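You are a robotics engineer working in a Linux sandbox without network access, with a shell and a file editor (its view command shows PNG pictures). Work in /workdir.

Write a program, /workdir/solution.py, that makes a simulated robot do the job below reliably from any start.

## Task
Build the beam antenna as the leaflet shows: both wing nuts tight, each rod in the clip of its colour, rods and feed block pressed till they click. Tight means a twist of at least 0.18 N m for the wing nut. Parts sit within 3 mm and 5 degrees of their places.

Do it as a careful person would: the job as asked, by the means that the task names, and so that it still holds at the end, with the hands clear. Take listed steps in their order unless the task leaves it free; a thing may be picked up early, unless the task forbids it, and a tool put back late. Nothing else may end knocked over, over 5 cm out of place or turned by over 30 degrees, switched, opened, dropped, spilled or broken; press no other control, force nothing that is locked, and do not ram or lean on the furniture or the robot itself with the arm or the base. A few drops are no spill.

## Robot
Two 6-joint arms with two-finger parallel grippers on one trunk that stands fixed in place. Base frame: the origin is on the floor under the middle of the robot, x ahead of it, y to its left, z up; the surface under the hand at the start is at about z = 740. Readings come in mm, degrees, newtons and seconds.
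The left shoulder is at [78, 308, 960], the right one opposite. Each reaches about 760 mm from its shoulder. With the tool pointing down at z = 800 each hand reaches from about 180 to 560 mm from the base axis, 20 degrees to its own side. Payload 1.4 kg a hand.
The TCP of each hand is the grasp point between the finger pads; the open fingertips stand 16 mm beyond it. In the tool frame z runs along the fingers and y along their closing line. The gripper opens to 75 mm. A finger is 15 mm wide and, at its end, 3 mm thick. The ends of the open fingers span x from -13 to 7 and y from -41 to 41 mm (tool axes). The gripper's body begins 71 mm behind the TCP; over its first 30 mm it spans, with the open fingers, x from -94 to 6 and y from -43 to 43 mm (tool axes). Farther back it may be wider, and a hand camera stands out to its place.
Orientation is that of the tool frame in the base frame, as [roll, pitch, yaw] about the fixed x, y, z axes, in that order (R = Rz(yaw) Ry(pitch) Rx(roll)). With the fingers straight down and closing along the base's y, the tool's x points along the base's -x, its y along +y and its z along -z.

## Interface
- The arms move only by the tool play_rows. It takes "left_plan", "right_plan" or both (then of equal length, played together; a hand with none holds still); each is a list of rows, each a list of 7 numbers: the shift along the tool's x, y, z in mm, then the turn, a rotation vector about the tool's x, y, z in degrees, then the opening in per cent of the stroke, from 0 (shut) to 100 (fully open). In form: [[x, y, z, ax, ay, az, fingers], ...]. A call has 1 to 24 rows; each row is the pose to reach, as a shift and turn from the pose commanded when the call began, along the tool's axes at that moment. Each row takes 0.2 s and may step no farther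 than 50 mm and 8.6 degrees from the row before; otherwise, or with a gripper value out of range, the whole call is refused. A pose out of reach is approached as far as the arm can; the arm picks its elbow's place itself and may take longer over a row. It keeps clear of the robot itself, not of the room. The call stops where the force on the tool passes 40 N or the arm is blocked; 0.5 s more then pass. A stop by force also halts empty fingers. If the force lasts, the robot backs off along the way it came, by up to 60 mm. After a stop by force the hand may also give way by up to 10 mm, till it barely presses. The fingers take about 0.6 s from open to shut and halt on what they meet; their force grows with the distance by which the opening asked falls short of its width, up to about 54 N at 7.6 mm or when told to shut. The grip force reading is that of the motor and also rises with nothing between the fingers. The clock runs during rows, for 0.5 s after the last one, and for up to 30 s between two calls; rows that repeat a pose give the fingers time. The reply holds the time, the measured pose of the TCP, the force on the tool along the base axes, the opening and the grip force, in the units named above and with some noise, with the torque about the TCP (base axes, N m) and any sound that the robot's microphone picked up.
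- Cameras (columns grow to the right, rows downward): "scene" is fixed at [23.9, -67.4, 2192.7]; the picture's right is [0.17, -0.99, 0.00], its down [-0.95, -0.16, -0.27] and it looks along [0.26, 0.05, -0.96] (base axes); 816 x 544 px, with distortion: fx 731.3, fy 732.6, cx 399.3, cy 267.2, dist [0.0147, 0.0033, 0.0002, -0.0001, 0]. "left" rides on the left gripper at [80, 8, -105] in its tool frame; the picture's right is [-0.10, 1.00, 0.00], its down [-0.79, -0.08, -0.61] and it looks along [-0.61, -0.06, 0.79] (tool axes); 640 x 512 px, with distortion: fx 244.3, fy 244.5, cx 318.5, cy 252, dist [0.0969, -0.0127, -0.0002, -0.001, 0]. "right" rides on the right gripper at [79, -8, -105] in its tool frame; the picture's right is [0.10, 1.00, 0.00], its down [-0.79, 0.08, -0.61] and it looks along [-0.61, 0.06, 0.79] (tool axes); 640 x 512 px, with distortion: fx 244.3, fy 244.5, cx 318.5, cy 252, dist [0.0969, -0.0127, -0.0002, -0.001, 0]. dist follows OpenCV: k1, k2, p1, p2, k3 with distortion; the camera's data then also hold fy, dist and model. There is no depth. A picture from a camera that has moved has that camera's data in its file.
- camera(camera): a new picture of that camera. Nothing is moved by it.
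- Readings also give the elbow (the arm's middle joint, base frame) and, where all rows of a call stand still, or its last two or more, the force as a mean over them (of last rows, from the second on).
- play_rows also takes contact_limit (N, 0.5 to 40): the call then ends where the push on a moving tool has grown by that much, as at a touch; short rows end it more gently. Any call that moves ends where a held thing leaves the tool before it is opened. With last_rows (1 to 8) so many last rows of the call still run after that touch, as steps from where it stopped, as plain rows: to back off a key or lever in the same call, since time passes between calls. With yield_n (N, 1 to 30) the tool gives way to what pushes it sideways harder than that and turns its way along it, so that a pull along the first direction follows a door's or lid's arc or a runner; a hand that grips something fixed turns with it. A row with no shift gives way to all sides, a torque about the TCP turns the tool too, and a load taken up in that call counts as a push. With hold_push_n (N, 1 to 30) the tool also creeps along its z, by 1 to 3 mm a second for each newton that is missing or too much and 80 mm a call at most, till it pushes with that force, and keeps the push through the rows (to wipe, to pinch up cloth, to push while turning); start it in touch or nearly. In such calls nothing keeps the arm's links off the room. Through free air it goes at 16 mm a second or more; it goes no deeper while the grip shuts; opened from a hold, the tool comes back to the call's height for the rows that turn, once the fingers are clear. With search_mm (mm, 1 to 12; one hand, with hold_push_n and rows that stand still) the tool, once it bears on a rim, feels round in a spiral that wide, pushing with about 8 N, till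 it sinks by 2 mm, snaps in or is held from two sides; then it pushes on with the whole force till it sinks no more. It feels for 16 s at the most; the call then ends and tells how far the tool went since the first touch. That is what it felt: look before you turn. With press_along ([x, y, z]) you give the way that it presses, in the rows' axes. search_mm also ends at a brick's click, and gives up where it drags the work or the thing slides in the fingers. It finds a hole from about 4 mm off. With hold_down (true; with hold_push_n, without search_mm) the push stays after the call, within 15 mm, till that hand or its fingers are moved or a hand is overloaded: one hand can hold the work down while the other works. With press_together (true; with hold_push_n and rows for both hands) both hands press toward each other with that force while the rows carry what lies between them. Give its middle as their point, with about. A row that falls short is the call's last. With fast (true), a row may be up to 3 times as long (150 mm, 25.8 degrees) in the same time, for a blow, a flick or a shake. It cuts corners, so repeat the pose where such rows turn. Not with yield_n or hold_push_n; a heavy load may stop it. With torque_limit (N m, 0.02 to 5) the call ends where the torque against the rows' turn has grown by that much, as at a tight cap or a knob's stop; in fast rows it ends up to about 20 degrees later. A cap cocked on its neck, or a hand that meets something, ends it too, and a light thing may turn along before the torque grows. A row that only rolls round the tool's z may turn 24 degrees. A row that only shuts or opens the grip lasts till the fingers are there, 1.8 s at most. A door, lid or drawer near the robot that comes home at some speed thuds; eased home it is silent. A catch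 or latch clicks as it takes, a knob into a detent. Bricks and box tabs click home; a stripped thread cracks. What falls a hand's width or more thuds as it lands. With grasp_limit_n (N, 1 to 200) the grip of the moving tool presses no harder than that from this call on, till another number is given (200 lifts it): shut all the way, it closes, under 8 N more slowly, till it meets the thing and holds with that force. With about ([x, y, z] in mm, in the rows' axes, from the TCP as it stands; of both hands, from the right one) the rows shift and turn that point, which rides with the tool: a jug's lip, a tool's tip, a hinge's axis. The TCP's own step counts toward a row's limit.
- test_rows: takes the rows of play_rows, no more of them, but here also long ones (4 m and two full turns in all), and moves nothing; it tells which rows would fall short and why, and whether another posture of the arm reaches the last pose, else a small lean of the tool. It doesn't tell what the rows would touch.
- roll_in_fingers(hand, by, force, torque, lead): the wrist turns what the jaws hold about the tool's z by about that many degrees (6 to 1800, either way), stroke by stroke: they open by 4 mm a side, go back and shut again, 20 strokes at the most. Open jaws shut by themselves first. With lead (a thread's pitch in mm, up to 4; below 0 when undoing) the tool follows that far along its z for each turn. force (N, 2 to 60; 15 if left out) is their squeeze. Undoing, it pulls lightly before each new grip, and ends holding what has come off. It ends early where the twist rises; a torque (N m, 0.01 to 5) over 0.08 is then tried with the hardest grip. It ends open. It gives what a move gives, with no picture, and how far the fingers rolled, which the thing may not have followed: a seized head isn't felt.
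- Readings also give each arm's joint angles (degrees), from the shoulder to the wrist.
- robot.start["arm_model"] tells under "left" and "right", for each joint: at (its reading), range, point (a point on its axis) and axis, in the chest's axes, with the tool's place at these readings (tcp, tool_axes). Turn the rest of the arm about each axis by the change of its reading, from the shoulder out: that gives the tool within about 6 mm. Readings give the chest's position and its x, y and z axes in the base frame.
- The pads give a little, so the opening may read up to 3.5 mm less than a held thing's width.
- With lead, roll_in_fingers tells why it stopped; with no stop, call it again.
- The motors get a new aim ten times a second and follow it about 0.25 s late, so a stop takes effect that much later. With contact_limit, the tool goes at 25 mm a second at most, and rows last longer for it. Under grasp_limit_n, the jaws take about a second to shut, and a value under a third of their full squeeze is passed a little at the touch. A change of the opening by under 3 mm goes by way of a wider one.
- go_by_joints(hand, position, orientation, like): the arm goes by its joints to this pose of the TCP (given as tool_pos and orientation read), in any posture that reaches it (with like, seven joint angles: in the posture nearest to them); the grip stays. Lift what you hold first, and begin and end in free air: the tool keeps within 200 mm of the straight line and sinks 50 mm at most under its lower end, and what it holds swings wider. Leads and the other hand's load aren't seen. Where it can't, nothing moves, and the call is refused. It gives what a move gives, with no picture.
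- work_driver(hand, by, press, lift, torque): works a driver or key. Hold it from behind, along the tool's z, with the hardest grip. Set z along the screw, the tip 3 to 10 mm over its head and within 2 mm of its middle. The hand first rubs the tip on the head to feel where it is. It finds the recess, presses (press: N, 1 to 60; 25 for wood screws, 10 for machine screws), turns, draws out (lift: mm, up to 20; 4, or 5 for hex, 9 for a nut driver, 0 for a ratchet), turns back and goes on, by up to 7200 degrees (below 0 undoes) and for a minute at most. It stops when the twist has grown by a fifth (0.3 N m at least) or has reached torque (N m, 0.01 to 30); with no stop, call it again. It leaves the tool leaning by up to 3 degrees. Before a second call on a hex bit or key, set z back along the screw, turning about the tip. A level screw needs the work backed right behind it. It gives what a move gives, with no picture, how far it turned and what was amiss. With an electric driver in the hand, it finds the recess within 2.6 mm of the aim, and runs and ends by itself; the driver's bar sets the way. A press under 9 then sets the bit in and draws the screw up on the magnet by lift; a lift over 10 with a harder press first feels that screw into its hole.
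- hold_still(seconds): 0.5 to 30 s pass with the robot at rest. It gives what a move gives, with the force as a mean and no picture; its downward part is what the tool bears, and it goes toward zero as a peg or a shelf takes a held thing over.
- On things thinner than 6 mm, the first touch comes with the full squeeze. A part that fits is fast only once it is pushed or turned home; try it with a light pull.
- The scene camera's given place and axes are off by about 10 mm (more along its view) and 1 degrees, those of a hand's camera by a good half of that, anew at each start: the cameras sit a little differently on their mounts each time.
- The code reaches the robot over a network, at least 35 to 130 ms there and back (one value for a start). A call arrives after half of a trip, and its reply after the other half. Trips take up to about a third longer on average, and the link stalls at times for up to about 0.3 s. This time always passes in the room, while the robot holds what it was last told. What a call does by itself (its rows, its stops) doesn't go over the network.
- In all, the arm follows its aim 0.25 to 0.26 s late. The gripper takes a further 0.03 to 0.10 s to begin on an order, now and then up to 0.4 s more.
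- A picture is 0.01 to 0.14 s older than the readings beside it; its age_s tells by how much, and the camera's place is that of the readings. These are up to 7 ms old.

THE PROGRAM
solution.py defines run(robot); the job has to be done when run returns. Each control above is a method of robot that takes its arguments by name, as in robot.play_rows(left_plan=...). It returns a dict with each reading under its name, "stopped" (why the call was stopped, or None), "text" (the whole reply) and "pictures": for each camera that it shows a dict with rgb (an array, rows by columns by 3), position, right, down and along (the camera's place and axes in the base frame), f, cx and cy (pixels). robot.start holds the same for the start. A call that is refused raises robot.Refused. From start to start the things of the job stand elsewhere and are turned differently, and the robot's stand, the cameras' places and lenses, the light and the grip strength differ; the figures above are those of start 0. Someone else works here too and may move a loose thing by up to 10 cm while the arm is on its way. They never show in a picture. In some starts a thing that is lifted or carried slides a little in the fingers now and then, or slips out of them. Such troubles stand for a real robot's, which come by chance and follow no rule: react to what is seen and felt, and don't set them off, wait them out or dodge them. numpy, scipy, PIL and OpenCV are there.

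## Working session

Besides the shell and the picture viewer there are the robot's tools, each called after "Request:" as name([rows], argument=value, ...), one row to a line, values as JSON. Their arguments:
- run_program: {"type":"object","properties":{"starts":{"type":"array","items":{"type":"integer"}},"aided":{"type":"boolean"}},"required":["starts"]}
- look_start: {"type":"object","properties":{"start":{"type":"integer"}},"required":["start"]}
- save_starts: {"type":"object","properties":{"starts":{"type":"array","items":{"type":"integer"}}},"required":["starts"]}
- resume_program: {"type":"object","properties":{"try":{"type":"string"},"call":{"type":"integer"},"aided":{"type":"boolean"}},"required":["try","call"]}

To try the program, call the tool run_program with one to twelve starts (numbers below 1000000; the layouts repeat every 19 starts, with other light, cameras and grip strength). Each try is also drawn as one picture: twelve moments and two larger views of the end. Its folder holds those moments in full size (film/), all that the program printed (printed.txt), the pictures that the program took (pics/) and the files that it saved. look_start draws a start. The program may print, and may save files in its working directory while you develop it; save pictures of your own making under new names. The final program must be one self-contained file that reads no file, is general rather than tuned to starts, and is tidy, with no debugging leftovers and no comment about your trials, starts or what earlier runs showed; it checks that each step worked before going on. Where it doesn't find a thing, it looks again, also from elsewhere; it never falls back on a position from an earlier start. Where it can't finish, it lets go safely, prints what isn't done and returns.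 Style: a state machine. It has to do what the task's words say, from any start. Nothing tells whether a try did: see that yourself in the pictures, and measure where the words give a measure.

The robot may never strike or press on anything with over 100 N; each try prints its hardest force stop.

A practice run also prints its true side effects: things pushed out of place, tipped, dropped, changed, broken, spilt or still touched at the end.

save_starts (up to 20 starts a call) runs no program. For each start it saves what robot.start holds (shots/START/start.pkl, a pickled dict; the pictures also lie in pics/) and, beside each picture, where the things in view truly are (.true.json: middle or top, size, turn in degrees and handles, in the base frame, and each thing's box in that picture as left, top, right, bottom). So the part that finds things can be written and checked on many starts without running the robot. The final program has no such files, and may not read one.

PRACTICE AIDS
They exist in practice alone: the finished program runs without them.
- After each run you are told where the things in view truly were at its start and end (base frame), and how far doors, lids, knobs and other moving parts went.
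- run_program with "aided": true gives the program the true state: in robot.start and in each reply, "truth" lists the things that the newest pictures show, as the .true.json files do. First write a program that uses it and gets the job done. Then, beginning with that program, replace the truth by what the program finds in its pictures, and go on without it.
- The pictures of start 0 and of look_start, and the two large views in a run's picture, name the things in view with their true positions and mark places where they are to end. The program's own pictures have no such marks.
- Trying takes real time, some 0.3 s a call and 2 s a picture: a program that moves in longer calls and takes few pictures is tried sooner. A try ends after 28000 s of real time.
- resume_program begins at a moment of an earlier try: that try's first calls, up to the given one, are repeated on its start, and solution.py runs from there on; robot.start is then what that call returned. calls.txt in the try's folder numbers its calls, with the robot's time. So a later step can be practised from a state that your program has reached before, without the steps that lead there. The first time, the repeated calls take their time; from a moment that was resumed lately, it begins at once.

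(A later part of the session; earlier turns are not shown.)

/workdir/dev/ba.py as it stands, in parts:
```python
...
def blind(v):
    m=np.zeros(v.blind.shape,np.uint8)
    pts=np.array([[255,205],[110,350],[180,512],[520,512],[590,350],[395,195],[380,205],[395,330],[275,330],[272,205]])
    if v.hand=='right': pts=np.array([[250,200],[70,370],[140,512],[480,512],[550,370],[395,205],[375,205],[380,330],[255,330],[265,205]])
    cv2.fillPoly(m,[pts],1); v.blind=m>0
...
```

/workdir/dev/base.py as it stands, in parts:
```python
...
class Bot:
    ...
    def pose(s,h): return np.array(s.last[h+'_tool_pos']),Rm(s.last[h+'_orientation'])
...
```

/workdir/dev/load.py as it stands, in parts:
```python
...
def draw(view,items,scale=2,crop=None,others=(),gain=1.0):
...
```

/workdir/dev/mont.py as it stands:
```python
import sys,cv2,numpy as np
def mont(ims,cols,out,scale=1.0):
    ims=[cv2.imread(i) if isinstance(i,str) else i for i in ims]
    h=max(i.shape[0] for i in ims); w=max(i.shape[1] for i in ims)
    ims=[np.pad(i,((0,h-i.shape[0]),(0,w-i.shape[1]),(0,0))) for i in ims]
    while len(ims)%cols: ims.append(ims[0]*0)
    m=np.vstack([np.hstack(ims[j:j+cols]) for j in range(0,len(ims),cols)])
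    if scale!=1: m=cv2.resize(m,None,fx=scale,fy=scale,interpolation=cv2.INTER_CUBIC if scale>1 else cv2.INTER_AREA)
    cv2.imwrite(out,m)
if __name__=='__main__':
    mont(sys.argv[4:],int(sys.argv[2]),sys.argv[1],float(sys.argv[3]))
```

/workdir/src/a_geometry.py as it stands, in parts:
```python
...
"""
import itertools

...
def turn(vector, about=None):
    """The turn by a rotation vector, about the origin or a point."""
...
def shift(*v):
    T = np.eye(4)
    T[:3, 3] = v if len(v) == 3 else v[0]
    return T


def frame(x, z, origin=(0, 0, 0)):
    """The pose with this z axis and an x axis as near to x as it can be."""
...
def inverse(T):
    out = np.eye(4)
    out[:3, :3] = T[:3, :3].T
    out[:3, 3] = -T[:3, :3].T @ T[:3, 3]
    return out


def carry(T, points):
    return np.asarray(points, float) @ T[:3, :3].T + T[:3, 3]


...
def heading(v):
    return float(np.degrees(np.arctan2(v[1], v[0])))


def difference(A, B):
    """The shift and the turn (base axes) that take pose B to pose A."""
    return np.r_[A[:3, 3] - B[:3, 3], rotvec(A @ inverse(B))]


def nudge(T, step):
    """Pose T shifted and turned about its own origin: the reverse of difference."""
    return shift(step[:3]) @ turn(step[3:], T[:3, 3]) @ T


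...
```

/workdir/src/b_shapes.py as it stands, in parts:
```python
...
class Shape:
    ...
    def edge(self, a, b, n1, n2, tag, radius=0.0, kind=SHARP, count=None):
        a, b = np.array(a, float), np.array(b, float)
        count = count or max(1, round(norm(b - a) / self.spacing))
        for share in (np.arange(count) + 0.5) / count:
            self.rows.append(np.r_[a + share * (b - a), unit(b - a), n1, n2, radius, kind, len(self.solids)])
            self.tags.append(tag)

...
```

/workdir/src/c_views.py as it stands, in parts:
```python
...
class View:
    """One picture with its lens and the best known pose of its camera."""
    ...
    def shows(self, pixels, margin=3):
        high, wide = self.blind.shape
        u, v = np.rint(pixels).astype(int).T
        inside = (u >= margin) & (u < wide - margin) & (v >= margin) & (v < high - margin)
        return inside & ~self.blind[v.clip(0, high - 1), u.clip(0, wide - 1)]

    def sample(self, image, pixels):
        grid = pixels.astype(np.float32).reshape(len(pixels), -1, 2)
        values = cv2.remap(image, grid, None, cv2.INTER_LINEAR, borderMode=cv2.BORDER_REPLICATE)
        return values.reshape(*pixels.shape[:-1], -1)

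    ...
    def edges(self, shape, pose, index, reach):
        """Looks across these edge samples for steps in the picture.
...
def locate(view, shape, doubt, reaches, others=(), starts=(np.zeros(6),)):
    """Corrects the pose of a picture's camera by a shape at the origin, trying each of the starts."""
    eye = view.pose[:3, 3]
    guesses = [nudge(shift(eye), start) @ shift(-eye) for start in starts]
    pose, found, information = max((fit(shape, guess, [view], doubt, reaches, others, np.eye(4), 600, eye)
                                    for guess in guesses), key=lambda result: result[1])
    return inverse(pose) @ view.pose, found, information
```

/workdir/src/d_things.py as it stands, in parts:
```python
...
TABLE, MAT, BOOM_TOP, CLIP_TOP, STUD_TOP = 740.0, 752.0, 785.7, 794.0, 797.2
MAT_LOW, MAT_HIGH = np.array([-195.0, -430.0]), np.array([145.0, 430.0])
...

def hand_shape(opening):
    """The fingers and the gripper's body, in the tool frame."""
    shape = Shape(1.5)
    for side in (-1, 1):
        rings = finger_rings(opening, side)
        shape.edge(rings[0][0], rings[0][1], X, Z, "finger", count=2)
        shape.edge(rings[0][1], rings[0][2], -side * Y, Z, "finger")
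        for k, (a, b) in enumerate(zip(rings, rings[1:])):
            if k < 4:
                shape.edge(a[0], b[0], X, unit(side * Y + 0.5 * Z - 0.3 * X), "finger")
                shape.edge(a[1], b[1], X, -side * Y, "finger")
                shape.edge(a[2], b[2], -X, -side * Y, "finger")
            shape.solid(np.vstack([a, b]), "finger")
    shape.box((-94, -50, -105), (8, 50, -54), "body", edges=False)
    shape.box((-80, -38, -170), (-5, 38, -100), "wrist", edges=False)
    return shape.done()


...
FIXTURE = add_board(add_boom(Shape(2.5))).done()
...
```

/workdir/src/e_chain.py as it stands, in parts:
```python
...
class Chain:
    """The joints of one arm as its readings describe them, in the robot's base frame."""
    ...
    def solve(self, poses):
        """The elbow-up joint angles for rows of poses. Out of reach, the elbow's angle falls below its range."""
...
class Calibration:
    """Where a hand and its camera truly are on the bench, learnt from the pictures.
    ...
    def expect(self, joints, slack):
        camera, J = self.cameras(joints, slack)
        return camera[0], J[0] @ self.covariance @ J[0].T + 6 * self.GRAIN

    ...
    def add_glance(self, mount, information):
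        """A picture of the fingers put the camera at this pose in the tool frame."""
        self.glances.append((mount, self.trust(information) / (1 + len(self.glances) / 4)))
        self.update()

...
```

View /workdir/v/a.png

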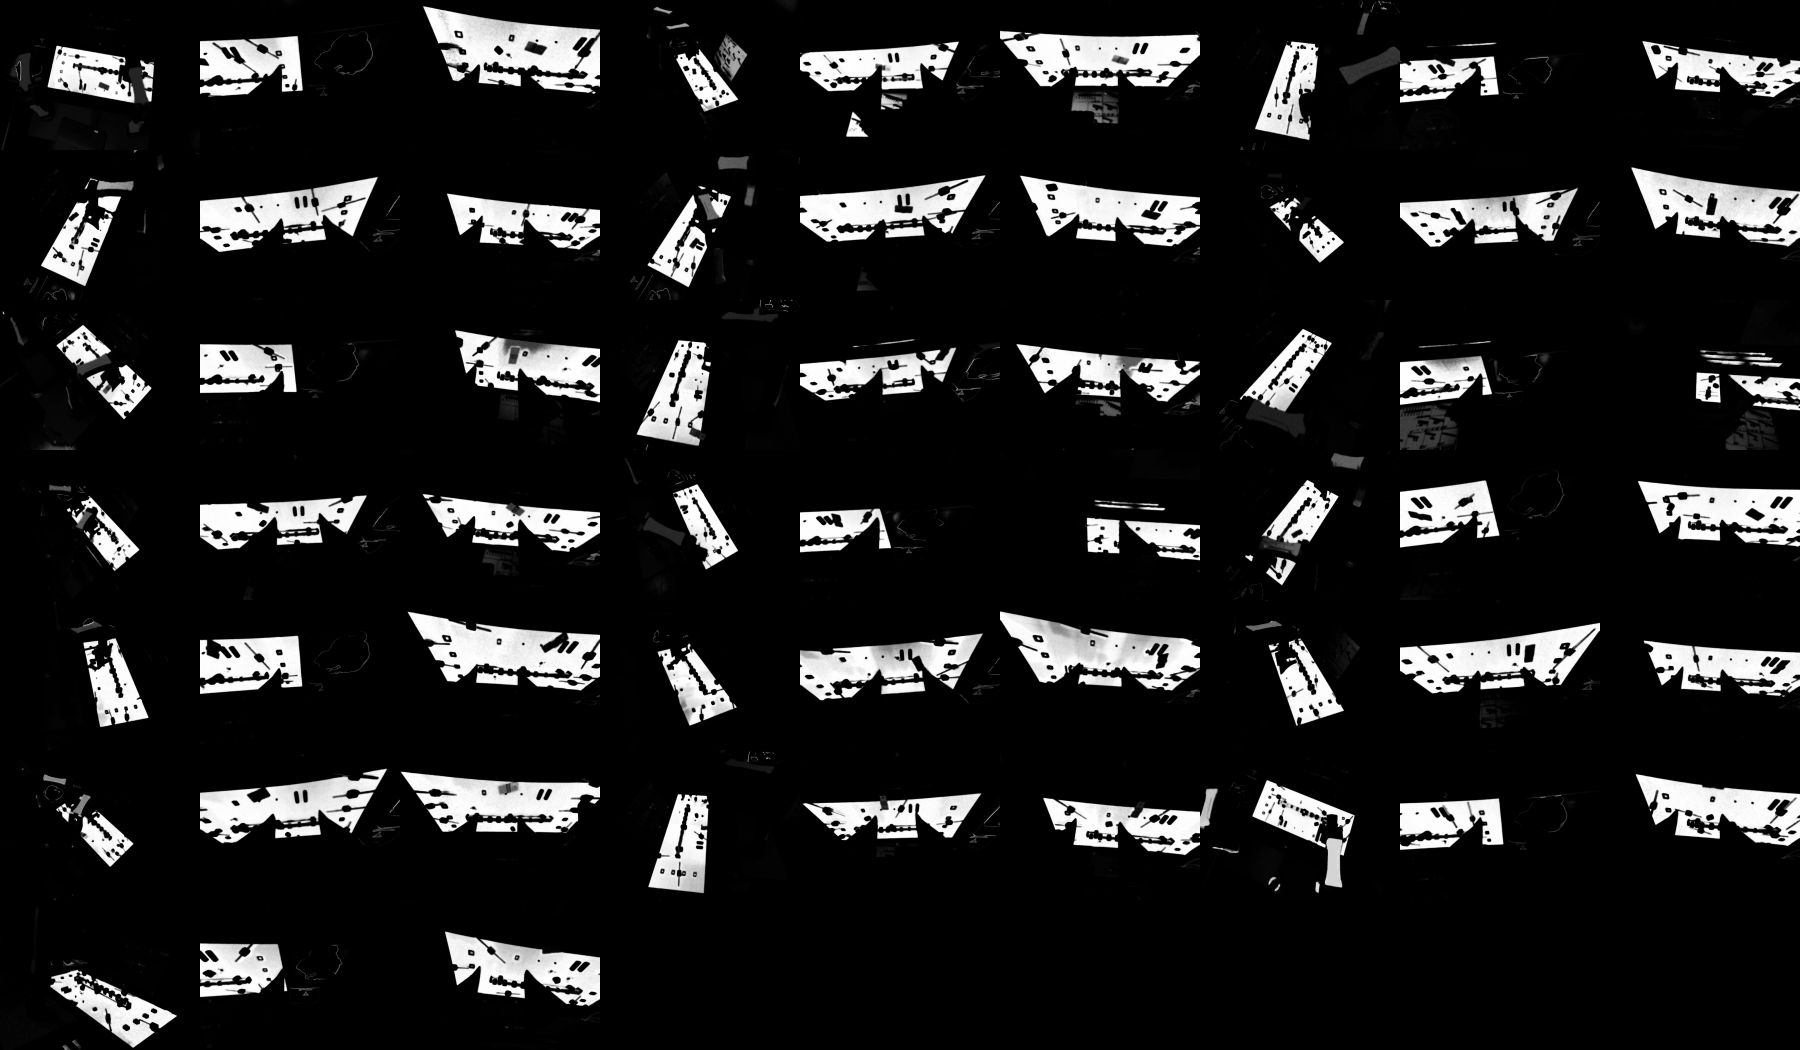

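```bash
cd /workdir; cat > src/f_board.py <<'E'


# ---------------------------------------------------------------------------- finding the board and the fingers


def hide_hand(view, tool, opening, margin):
    """Marks the pixels that the camera's own hand covers."""
    mask = np.zeros(view.blind.shape, np.uint8)
    for corners in hand_shape(round(opening)).corners:
        outline = cv2.convexHull(view.pixels(carry(tool, corners)).astype(np.int32))
        cv2.fillConvexPoly(mask, outline, 1)
    view.blind = cv2.dilate(mask, np.ones((2 * margin + 1,) * 2, np.uint8)) > 0


def find_fingers(picture, mount, opening, doubt, starts):
    """The camera's mount as the fingers show it, the share of their edges found, and the information."""
    view = View(picture)
    view.pose = mount
    return locate(view, hand_shape(round(opening, 1)), doubt, (6, 4, 2), starts=starts)


class MatPixels:
    """A picture's pixels that show the pale blue mat, and those of the table round it."""

    def __init__(self, view, middle):
        tones = cv2.GaussianBlur(view.rgb, (0, 0), 1.5).astype(np.float32) + 4
        red, green, blue = np.log(tones).transpose(2, 0, 1)
        colours = np.dstack([blue - red, 2 * green - red - blue, tones.mean(2)])
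        grid = np.stack(np.meshgrid(np.arange(-200, 200, 8.0), np.arange(-500, 500, 8.0), [MAT]), -1).reshape(-1, 3)
        pixels = view.pixels(grid + middle)
        seen = view.sample(colours, np.vstack([pixels[view.shows(pixels)], view.lens[:2, 2]]))
        seen = seen[seen[:, 2] >= 0.55 * np.percentile(seen[:, 2], 80)]
        usual = np.median(seen[seen[:, 0] >= np.percentile(seen[:, 0], 65, method="lower")], axis=0)
        off = colours - usual
        clear = (colours[..., 2] > 0.4 * usual[2]) & ~view.blind
        mat = clear & (off[..., 0] > -0.08) & (off[..., 0] < 0.15) & (abs(off[..., 1]) < 0.1)
        mat = cv2.morphologyEx(mat.astype(np.uint8), cv2.MORPH_OPEN, np.ones((5, 5), np.uint8))
        table = (clear & (off[..., 0] < -0.3)).astype(np.uint8)
        near = np.ones((31, 31), np.uint8)
        groups = [mat, mat & cv2.dilate(table, near), table & cv2.dilate(mat, near)]
        groups = [np.argwhere(group)[:, ::-1] for group in groups]
        groups = [group[np.linspace(0, len(group) - 1, min(len(group), 400)).astype(int)] for group in groups]
        self.inside = np.repeat([1, 1, -1], [len(group) for group in groups])
        self.rays = view.rays(np.vstack(groups)) @ view.pose[:3, :3] if len(self.inside) else np.zeros((0, 3))

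    def misfit(self, cameras, tolerance):
        """For rows of camera poses on the bench: how many pixels would fall on the wrong side of the mat's edge."""
        rays = self.rays @ cameras[:, :3, :3].transpose(0, 2, 1)
        eye = cameras[:, None, :3, 3]
        spots = eye[..., :2] + rays[..., :2] * (MAT - eye[..., 2:]) / np.minimum(rays[..., 2:], -1e-3)
        wrong = np.maximum(np.maximum(MAT_LOW - spots, spots - MAT_HIGH).max(2) * self.inside, 0)
        return (wrong / (wrong + tolerance)).sum(1)


def find_stand(views):
    """Roughly the robot's base frame on the bench, from pictures whose poses are in the base frame."""
    pixels = [MatPixels(view, np.array([480, 0, 0])) for view in views]
    best = np.array([500.0, 0, 0])
    for steps, counts in (((40, 40, 1), (5, 10, 0)), ((12, 12, 3), (3, 3, 3))):
        trials = best + np.array(list(itertools.product(*(range(-n, n + 1) for n in counts)))) * steps
        stands = np.array([turn(-yaw * Z) @ shift(-x, -y, 0) for x, y, yaw in trials])
        cost = sum(p.misfit(stands @ view.pose, 40) for p, view in zip(pixels, views)) + trials[:, 2] ** 2
        best = trials[cost.argmin()]
    return stands[cost.argmin()]


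def find_board(view, doubt):
    """Locates a camera whose pose is only roughly known: first by the mat, then by the fixture's edges."""
    pixels, given, random = MatPixels(view, np.zeros(3)), view.pose, np.random.default_rng(0)
    mean, spread = np.zeros(6), doubt
    for tolerance in np.geomspace(40, 4, 12):
        steps = random.multivariate_normal(mean, spread, 200)
        cameras = np.tile(given, (len(steps), 1, 1))
        cameras[:, :3, :3] = Rotation.from_rotvec(steps[:, 3:], degrees=True).as_matrix() @ given[:3, :3]
        cameras[:, :3, 3] += steps[:, :3]
        cost = pixels.misfit(cameras, tolerance) + (steps @ np.linalg.inv(doubt) * steps).sum(1)
        best = steps[cost.argsort()[:25]]
        mean, spread = best.mean(0), 0.3 * spread + np.cov(best.T)
    view.pose = nudge(given, mean)
    starts = np.vstack([np.zeros(6), random.multivariate_normal(np.zeros(6), spread + doubt / 100, 4)])
    return locate(view, FIXTURE, doubt, (12, 8, 5, 3, 2), starts=starts)
E
python3 - <<'E'
p='/workdir/src/d_things.py'; s=open(p).read()
s=s.replace("def hand_shape(opening):","@functools.lru_cache(maxsize=64)\ndef hand_shape(opening):")
open(p,'w').write(s)
p='/workdir/src/a_geometry.py'; s=open(p).read()
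s=s.replace("import itertools","import functools\nimport itertools")
open(p,'w').write(s)
E
cd dev; cat > t1.py <<'E'
from load import *
def toolof(r,h):
    T=shift(r[h+'_tool_pos']); T[:3,:3]=Rotation.from_euler('xyz',r[h+'_orientation'],degrees=True).as_matrix(); return T
ims=[]
for s in range(38):
    st=pickle.load(open(f'../shots/{s}/start.pkl','rb')); t0=time.time()
    vs={c:View(st['pictures'][c]) for c in('scene','left','right')}; K={}; ff=[]
    for h in('left','right'):
        M=inverse(toolof(st,h))@vs[h].pose
        starts=[np.r_[x,y,z,0,0,0] for x,y,z in [(0,0,0)]+list(itertools.product((-5,5),(-4,4),(-6,6)))]
        M2,f,H=find_fingers(st['pictures'][h],M,75,Calibration.DOUBT[30:],starts); ff.append(f)
        hide_hand(vs[h],vs[h].pose@inverse(M2),75,6); K[h]=(M,M2,H)
    S=find_stand(list(vs.values())); t1=time.time(); out=[]
    for c,v in vs.items():
        if c=='scene':
            v.pose=S@v.pose; D=np.diag([25,25,25,1.2,1.2,1.5])**2
        else:
            ch=Chain(st['arm_model'][c],np.array(st['chest position'])); k=Calibration(ch,S,K[c][0]); k.add_glance(*K[c][1:])
            q=ch.solve(toolof(st,c)[None]); v.pose,D=k.expect(q,0.)
        g=v.pose; v.pose,f,H=find_board(v,D); d=difference(v.pose,g); out.append(f'{f:.2f}/{np.sqrt(d@np.linalg.solve(D,d)):.1f}')
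        if s%6==0: 
            im=draw(v,[(FIXTURE,np.eye(4))],1); im[:v.blind.shape[0],:v.blind.shape[1]][v.blind,0]=160; ims.append(im[:420,:700] if c=='scene' else im[:420])
    print(s,inverse(S)[:2,3],round(heading(S[:3,0])),np.round(ff,2),out,round(t1-t0,1),round(time.time()-t1,1))
mont(ims[:12],3,'../v/a.png')
E
python3 t1.py
```

```text
0 [460. -28.] 0 [0.72 0.89] ['0.62/0.6', '0.84/1.2', '0.82/0.6'] 0.4 1.5
1 [ 556. -120.] 0 [0.34 0.85] ['0.74/0.4', '0.79/1.2', '0.78/0.8'] 0.3 1.4
2 [ 500. -172.] 0 [0.76 0.77] ['0.79/0.6', '0.74/1.3', '0.79/1.7'] 0.3 1.4
3 [472. -92.] 0 [0.73 0.88] ['0.57/1.3', '0.70/1.5', '0.79/1.1'] 0.4 1.5
4 [540. -40.] 0 [0.63 0.52] ['0.76/1.2', '0.76/1.1', '0.84/2.8'] 0.3 1.5
5 [448.  28.] 0 [0.82 0.83] ['0.77/0.5', '0.79/1.3', '0.84/1.7'] 0.4 1.5
6 [524. 212.] 0 [0.81 0.55] ['0.57/1.5', '0.83/1.6', '0.84/1.2'] 0.4 1.6
7 [472. -28.] 0 [0.76 0.78] ['0.57/1.2', '0.78/1.1', '0.74/1.3'] 0.3 1.5
8 [ 460. -120.] 0 [0.43 0.85] ['0.56/0.9', '0.84/1.1', '0.79/1.2'] 0.3 1.6
9 [500.  28.] 0 [0.69 0.79] ['0.66/1.2', '0.81/1.6', '0.71/1.4'] 0.4 1.7
10 [472.  12.] 3 [0.5  0.47] ['0.62/2.7', '0.79/2.1', '0.74/1.0'] 0.4 1.7
11 [448. -80.] -3 [0.67 0.85] ['0.68/3.5', '0.77/1.7', '0.80/1.1'] 0.4 1.6
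12 [ 512. -120.] 0 [0.83 0.88] ['0.54/1.1', '0.83/1.5', '0.76/1.6'] 0.4 1.7
13 [552.  80.] 0 [0.27 0.82] ['0.77/1.1', '0.76/1.5', '0.77/0.8'] 0.4 1.5
14 [552. -12.] 0 [0.79 0.85] ['0.80/1.5', '0.76/1.1', '0.73/0.7'] 0.4 1.6
15 [500. -24.] 0 [0.65 0.81] ['0.58/0.8', '0.70/1.2', '0.82/0.8'] 0.4 1.6
16 [ 552. -132.] 0 [0.48 0.87] ['0.75/0.7', '0.78/1.3', '0.81/1.3'] 0.4 1.6
17 [ 500. -132.] 0 [0.81 0.47] ['0.75/1.2', '0.87/1.9', '0.71/1.6'] 0.4 1.6
18 [552. -28.] 0 [0.71 0.72] ['0.66/0.9', '0.78/0.9', '0.78/1.5'] 0.4 1.7
19 [460. -28.] 0 [0.7  0.84] ['0.67/0.7', '0.79/1.3', '0.80/0.5'] 0.4 1.6
20 [ 552. -120.] 0 [0.75 0.81] ['0.77/1.0', '0.78/1.3', '0.75/0.7'] 0.4 1.6
21 [ 500. -188.] 0 [0.49 0.63] ['0.72/1.4', '0.80/1.6', '0.81/1.8'] 0.5 1.6
22 [472. -68.] 0 [0.71 0.89] ['0.63/0.9', '0.70/1.6', '0.82/1.4'] 0.4 1.5
23 [552. -40.] 0 [0.77 0.78] ['0.82/1.3', '0.73/0.9', '0.74/1.8'] 0.4 1.4
24 [448.  12.] 0 [0.65 0.8 ] ['0.74/1.4', '0.79/1.3', '0.82/1.6'] 0.4 1.6
25 [528. 200.] 0 [0.78 0.81] ['0.71/1.5', '0.80/1.8', '0.73/1.6'] 0.4 1.6
26 [460. -52.] 0 [0.84 0.84] ['0.75/1.5', '0.80/1.1', '0.82/1.7'] 0.4 1.5
27 [ 460. -132.] 0 [0.67 0.56] ['0.58/1.0', '0.82/0.8', '0.82/1.7'] 0.4 1.5
28 [500.  52.] 0 [0.7  0.78] ['0.75/1.7', '0.81/2.0', '0.83/1.9'] 0.3 1.5
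29 [472.  28.] 0 [0.73 0.85] ['0.61/1.4', '0.78/1.6', '0.82/1.3'] 0.4 1.5
30 [444. -80.] 0 [0.38 0.84] ['0.62/1.2', '0.72/1.5', '0.77/1.6'] 0.4 1.6
31 [ 500. -120.] 0 [0.73 0.79] ['0.61/1.3', '0.72/1.6', '0.70/1.7'] 0.4 1.5
32 [568.  80.] 0 [0.48 0.86] ['0.83/0.5', '0.80/1.1', '0.83/0.9'] 0.4 1.5
33 [552. -40.] 0 [0.77 0.84] ['0.76/0.7', '0.74/1.1', '0.75/0.7'] 0.4 1.6
34 [500. -28.] 3 [0.7  0.49] ['0.69/2.8', '0.82/1.6', '0.83/1.7'] 0.4 1.6
35 [ 552. -136.] 0 [0.78 0.48] ['0.65/1.9', '0.80/1.3', '0.75/1.5'] 0.4 1.5
36 [ 500. -132.] 0 [0.69 0.88] ['0.83/1.2', '0.72/1.8', '0.82/1.8'] 0.4 1.6
37 [552. -28.] 3 [0.37 0.82] ['0.64/3.5', '0.84/0.9', '0.79/2.0'] 0.4 1.5
```

View /workdir/v/a.png

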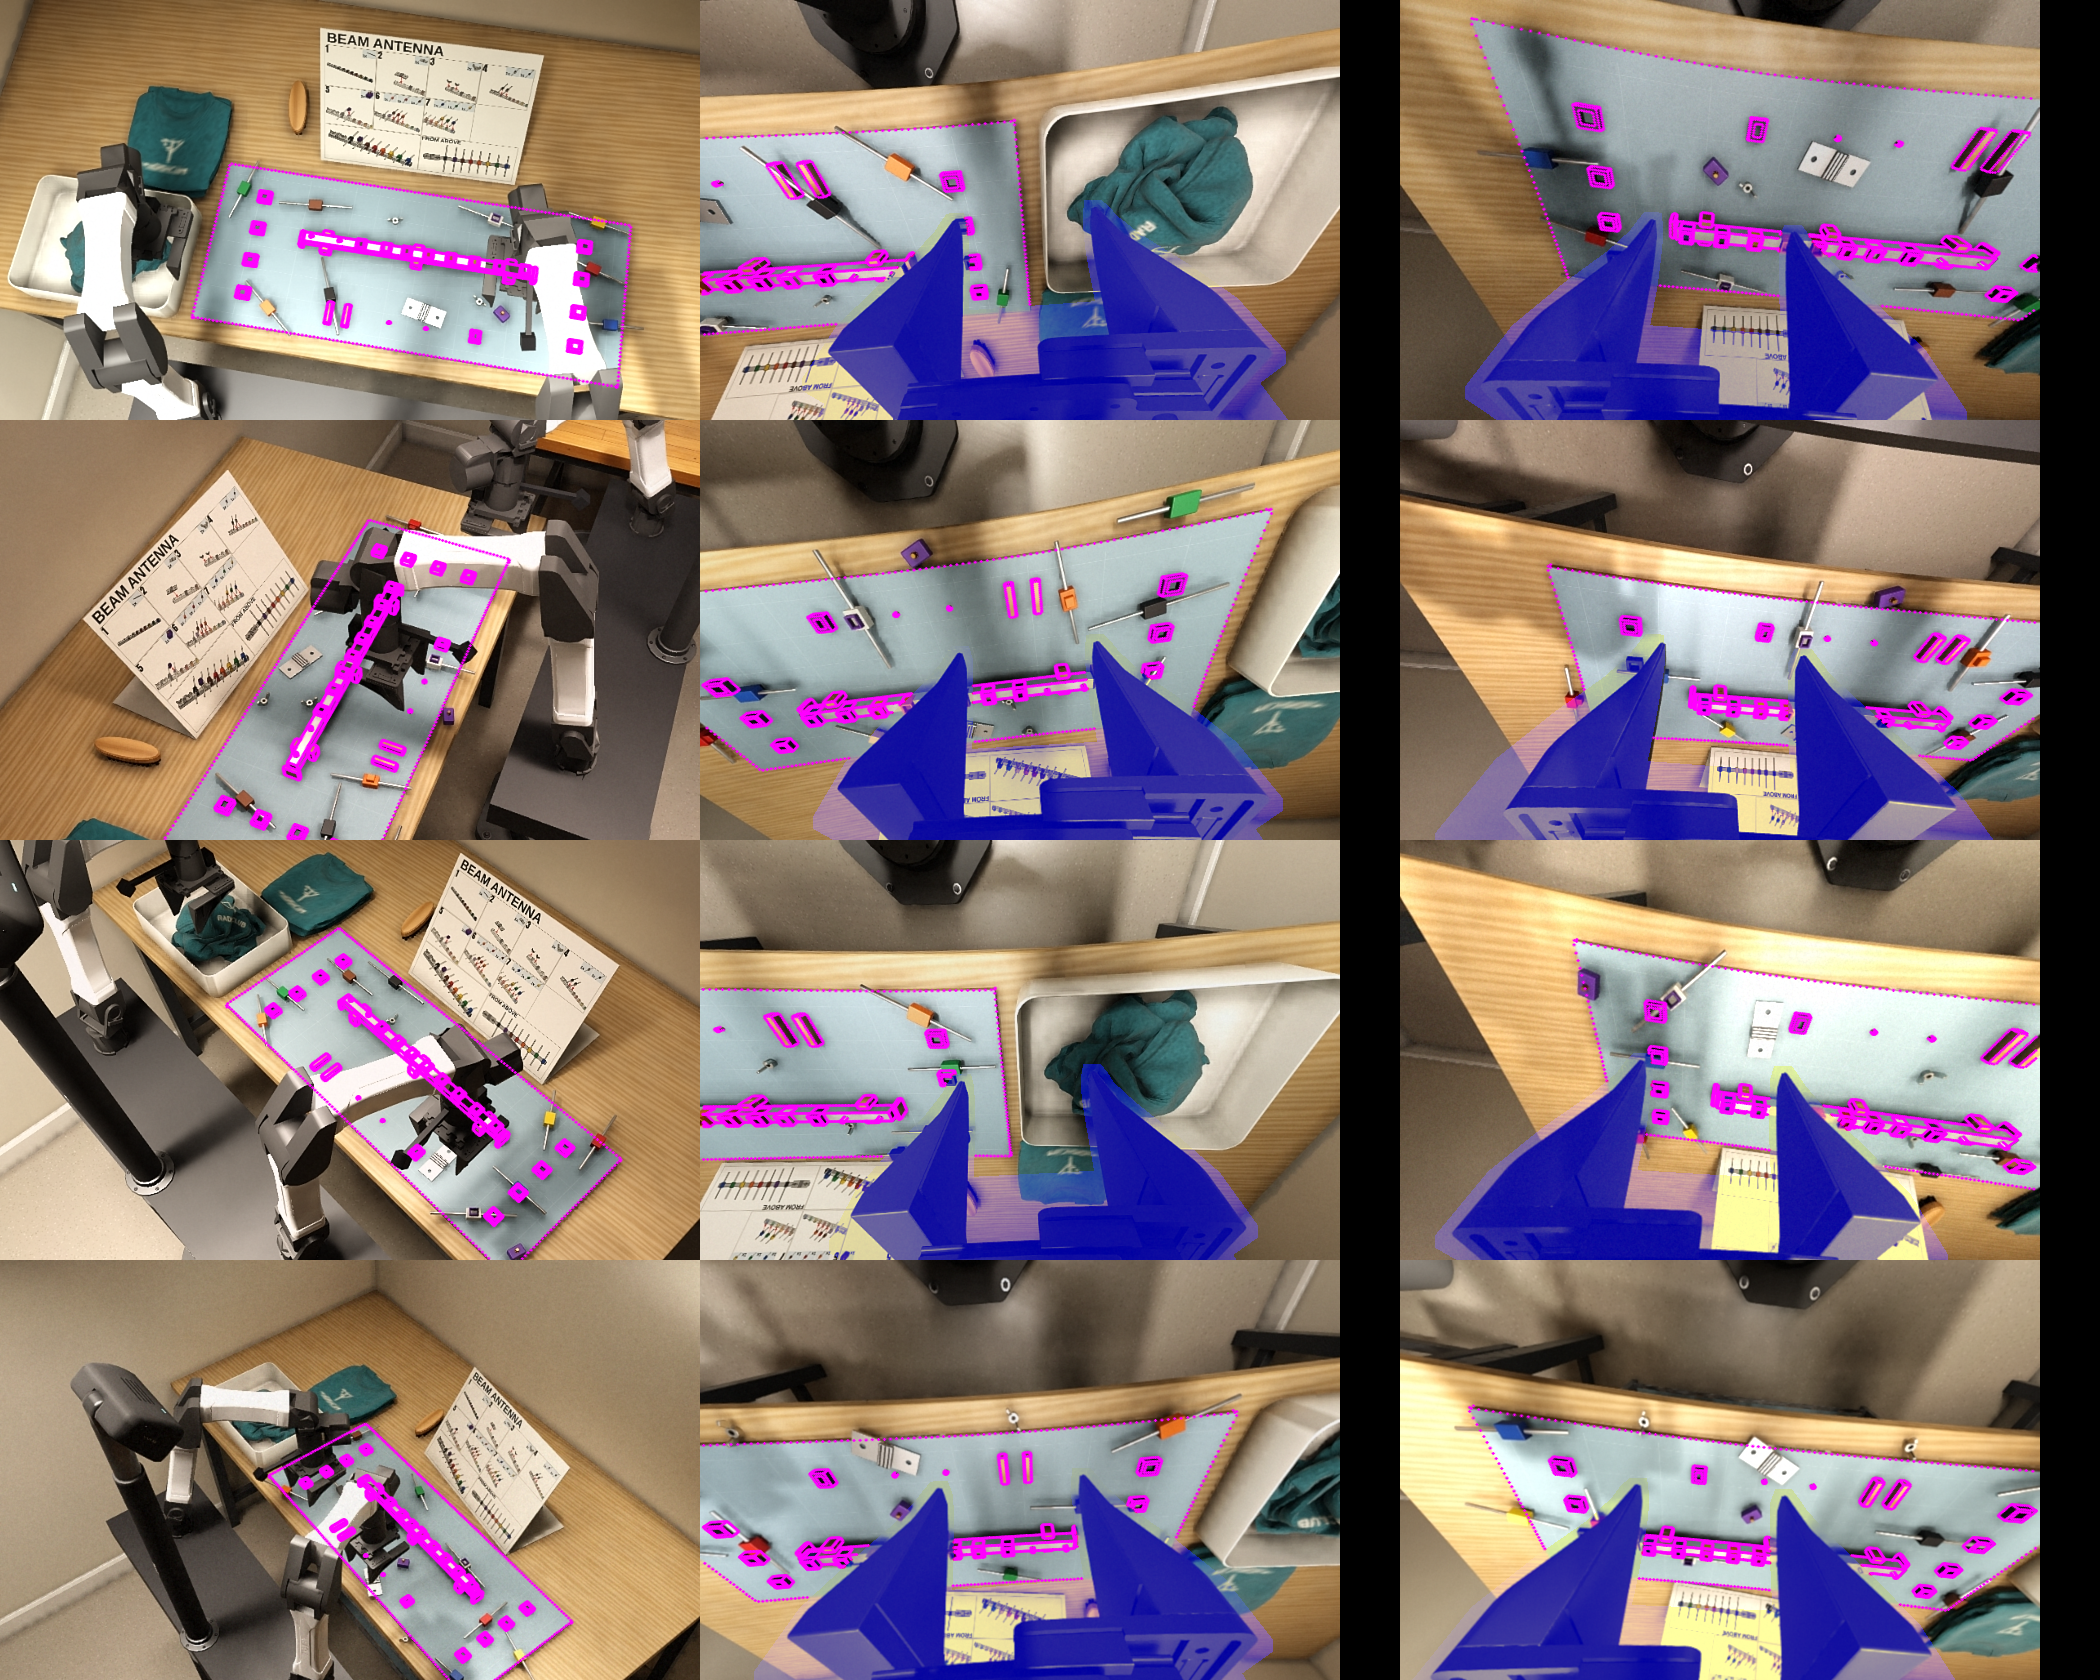

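```bash
cd /workdir; ls runs/005_start0 runs/005_start0/pics | head -30; head -5 runs/005_start0/calls.txt; cat runs/005_start0/pics/$(ls runs/005_start0/pics | sed -n 7p); du -sh runs; df -h . | tail -1; cat dev/explore3.py; python3 - <<'E'
import pickle
log=pickle.load(open('/workdir/runs/007_start11/log.pkl','rb'))
for n,r in log[:2]: print(n,r['text'][:1500])
E
```

```text
runs/005_start0:
calls.txt
film
film.png
log.pkl
pics
printed.txt
solution.py

runs/005_start0/pics:
000_left.json
000_left.png
000_right.json
000_right.png
000_scene.json
000_scene.png
005_right.json
005_right.png
010_right.json
010_right.png
015_right.json
015_right.png
019_right.json
019_right.png
024_right.json
024_right.png
029_right.json
029_right.png
033_right.json
033_right.png
1 1.0 s play_rows
2 1.7 s play_rows
3 3.5 s play_rows
4 4.7 s play_rows
5 4.7 s camera
{"position": [321.1, -69.1, 930.0], "right": [-0.0977, 0.9951, 0.0115], "down": [0.7827, 0.0697, 0.6186], "along": [0.6147, 0.0694, -0.7857], "f": 244.3, "cx": 318.5, "cy": 252.0, "fy": 244.5, "dist": [0.0969, -0.0127, -0.0002, -0.001, 0], "model": "radial", "age_s": 0.089}366M	runs
/dev/vda        252G  2.0G   80G   3% /
from kin import *
def run(robot):
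    b=Bot(robot); arms={h:Arm(robot.start,h) for h in('left','right')}
    def absolute(h,p):
        r=b.keep('joints',robot.go_by_joints(hand=h,position=p,orientation=[180,0,180])); b.cmd[h]=(np.array(p,float),ori())
    absolute('right',[280,-320,980]); absolute('left',[280,320,980])
    B=[t['centre'] for t in robot.start['truth'] if t['name']=='antenna boom'][0]
    for h,sg in(('left',1),('right',-1)):
        for yaw,tilt,side,p in((0,10,0,(-20,200,880)),(-40,30,10,(-40,120,870)),(30,20,-15,(-60,260,900)),(-20,0,0,(-70,100,860)),(0,35,15,(0,60,880))):
            b.go(h,[B[0]+p[0],B[1]+sg*p[1],p[2]],ori(yaw*sg,tilt,side),hold=3); b.pic(h)
        for g in(70,40,27,10,0,100): b.go(h,*b.cmd[h],g=g,hold=4); b.pic(h)
        b.go(h,[280,320*sg,980],ori())
    b.go('left',[330,75,900],ori(-80,15),g=0,hold=3)
    for yaw,tilt,side,dz,g in((0,0,0,0,100),(0,0,0,0,30),(40,0,0,0,100),(90,0,0,0,100),(90,0,0,0,20),(90,35,0,-10,100),(0,0,30,-10,100),(0,40,0,-10,100)):
        p=[345,5,865+dz]; R=ori(yaw,tilt,side)
        p[1]=-10 if g==100 and yaw<60 else 5
        q,e=arms['right'].ik(np.array(p,float),R)
        if e>1: print('skip'); continue
        r=b.go('right',p,R,g=g,hold=4); b.pic('left'); b.pic('right')
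        if r['stopped']: print(r['stopped']); break
    b.save()
joints t: 1.1
left_tool_pos: [270.8, 40.7, 988.9]
left_orientation: [-179.9, 0.6, 179.7]
left_wrist_force: [0.3, 0.3, -0.3]
left_torque: [0.02, 0.03, 0.0]
left_grip_width: 75.1
left_finger_force: 0.0
left_joint angles: [45.7, 20.0, 0.0, 78.8, 80.7, 90.4, 45.4]
left_elbow: [137.1, 221.0, 1208.0]
right_tool_pos: [282.0, -318.7, 980.1]
right_orientation: [-179.9, -0.2, -180.0]
right_wrist_force: [1.2, 0.2, 0.1]
right_torque: [0.06, 0.01, -0.04]
right_grip_width: 75.1
right_finger_force: 0.2
right_joint angles: [-4.0, -1.0, 0.0, 105.6, 75.7, 90.1, -3.9]
right_elbow: [74.8, -301.2, 1223.8]
chest position: [-0.0, -0.0, 960.0]
chest axes: [[1.0, 0.0, 0.0], [0.0, 1.0, 0.0], [0.0, 0.0, 1.0]]
joints t: 2.5
left_tool_pos: [283.7, 321.0, 980.6]
left_orientation: [179.3, 0.1, 179.9]
left_wrist_force: [1.4, 0.1, 0.8]
left_torque: [-0.02, -0.03, 0.04]
left_grip_width: 75.1
left_finger_force: 0.0
left_joint angles: [-4.0, -1.0, 0.0, 105.4, 75.4, 90.6, -4.2]
left_elbow: [75.1, 301.0, 1224.0]
right_tool_pos: [281.8, -319.3, 980.2]
right_orientation: [-179.9, -0.3, 179.8]
right_wrist_force: [1.5, 0.3, 0.6]
right_torque: [0.0, -0.03, -0.02]
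right_grip_width: 75.1
right_finger_force: 0.1
right_joint angles: [-4.1, -1.0, 0.0, 105.6, 75.7, 90.1, -3.9]
right_elbow: [74.8, -301.2, 1223.8]
chest position: [-0.0, -0.0, 960.0]
chest axes: [[1.0, 0.0001, 0.0], [-0.0001, 1.0, 0.0], [0.0, 0.0, 1.0]]
```

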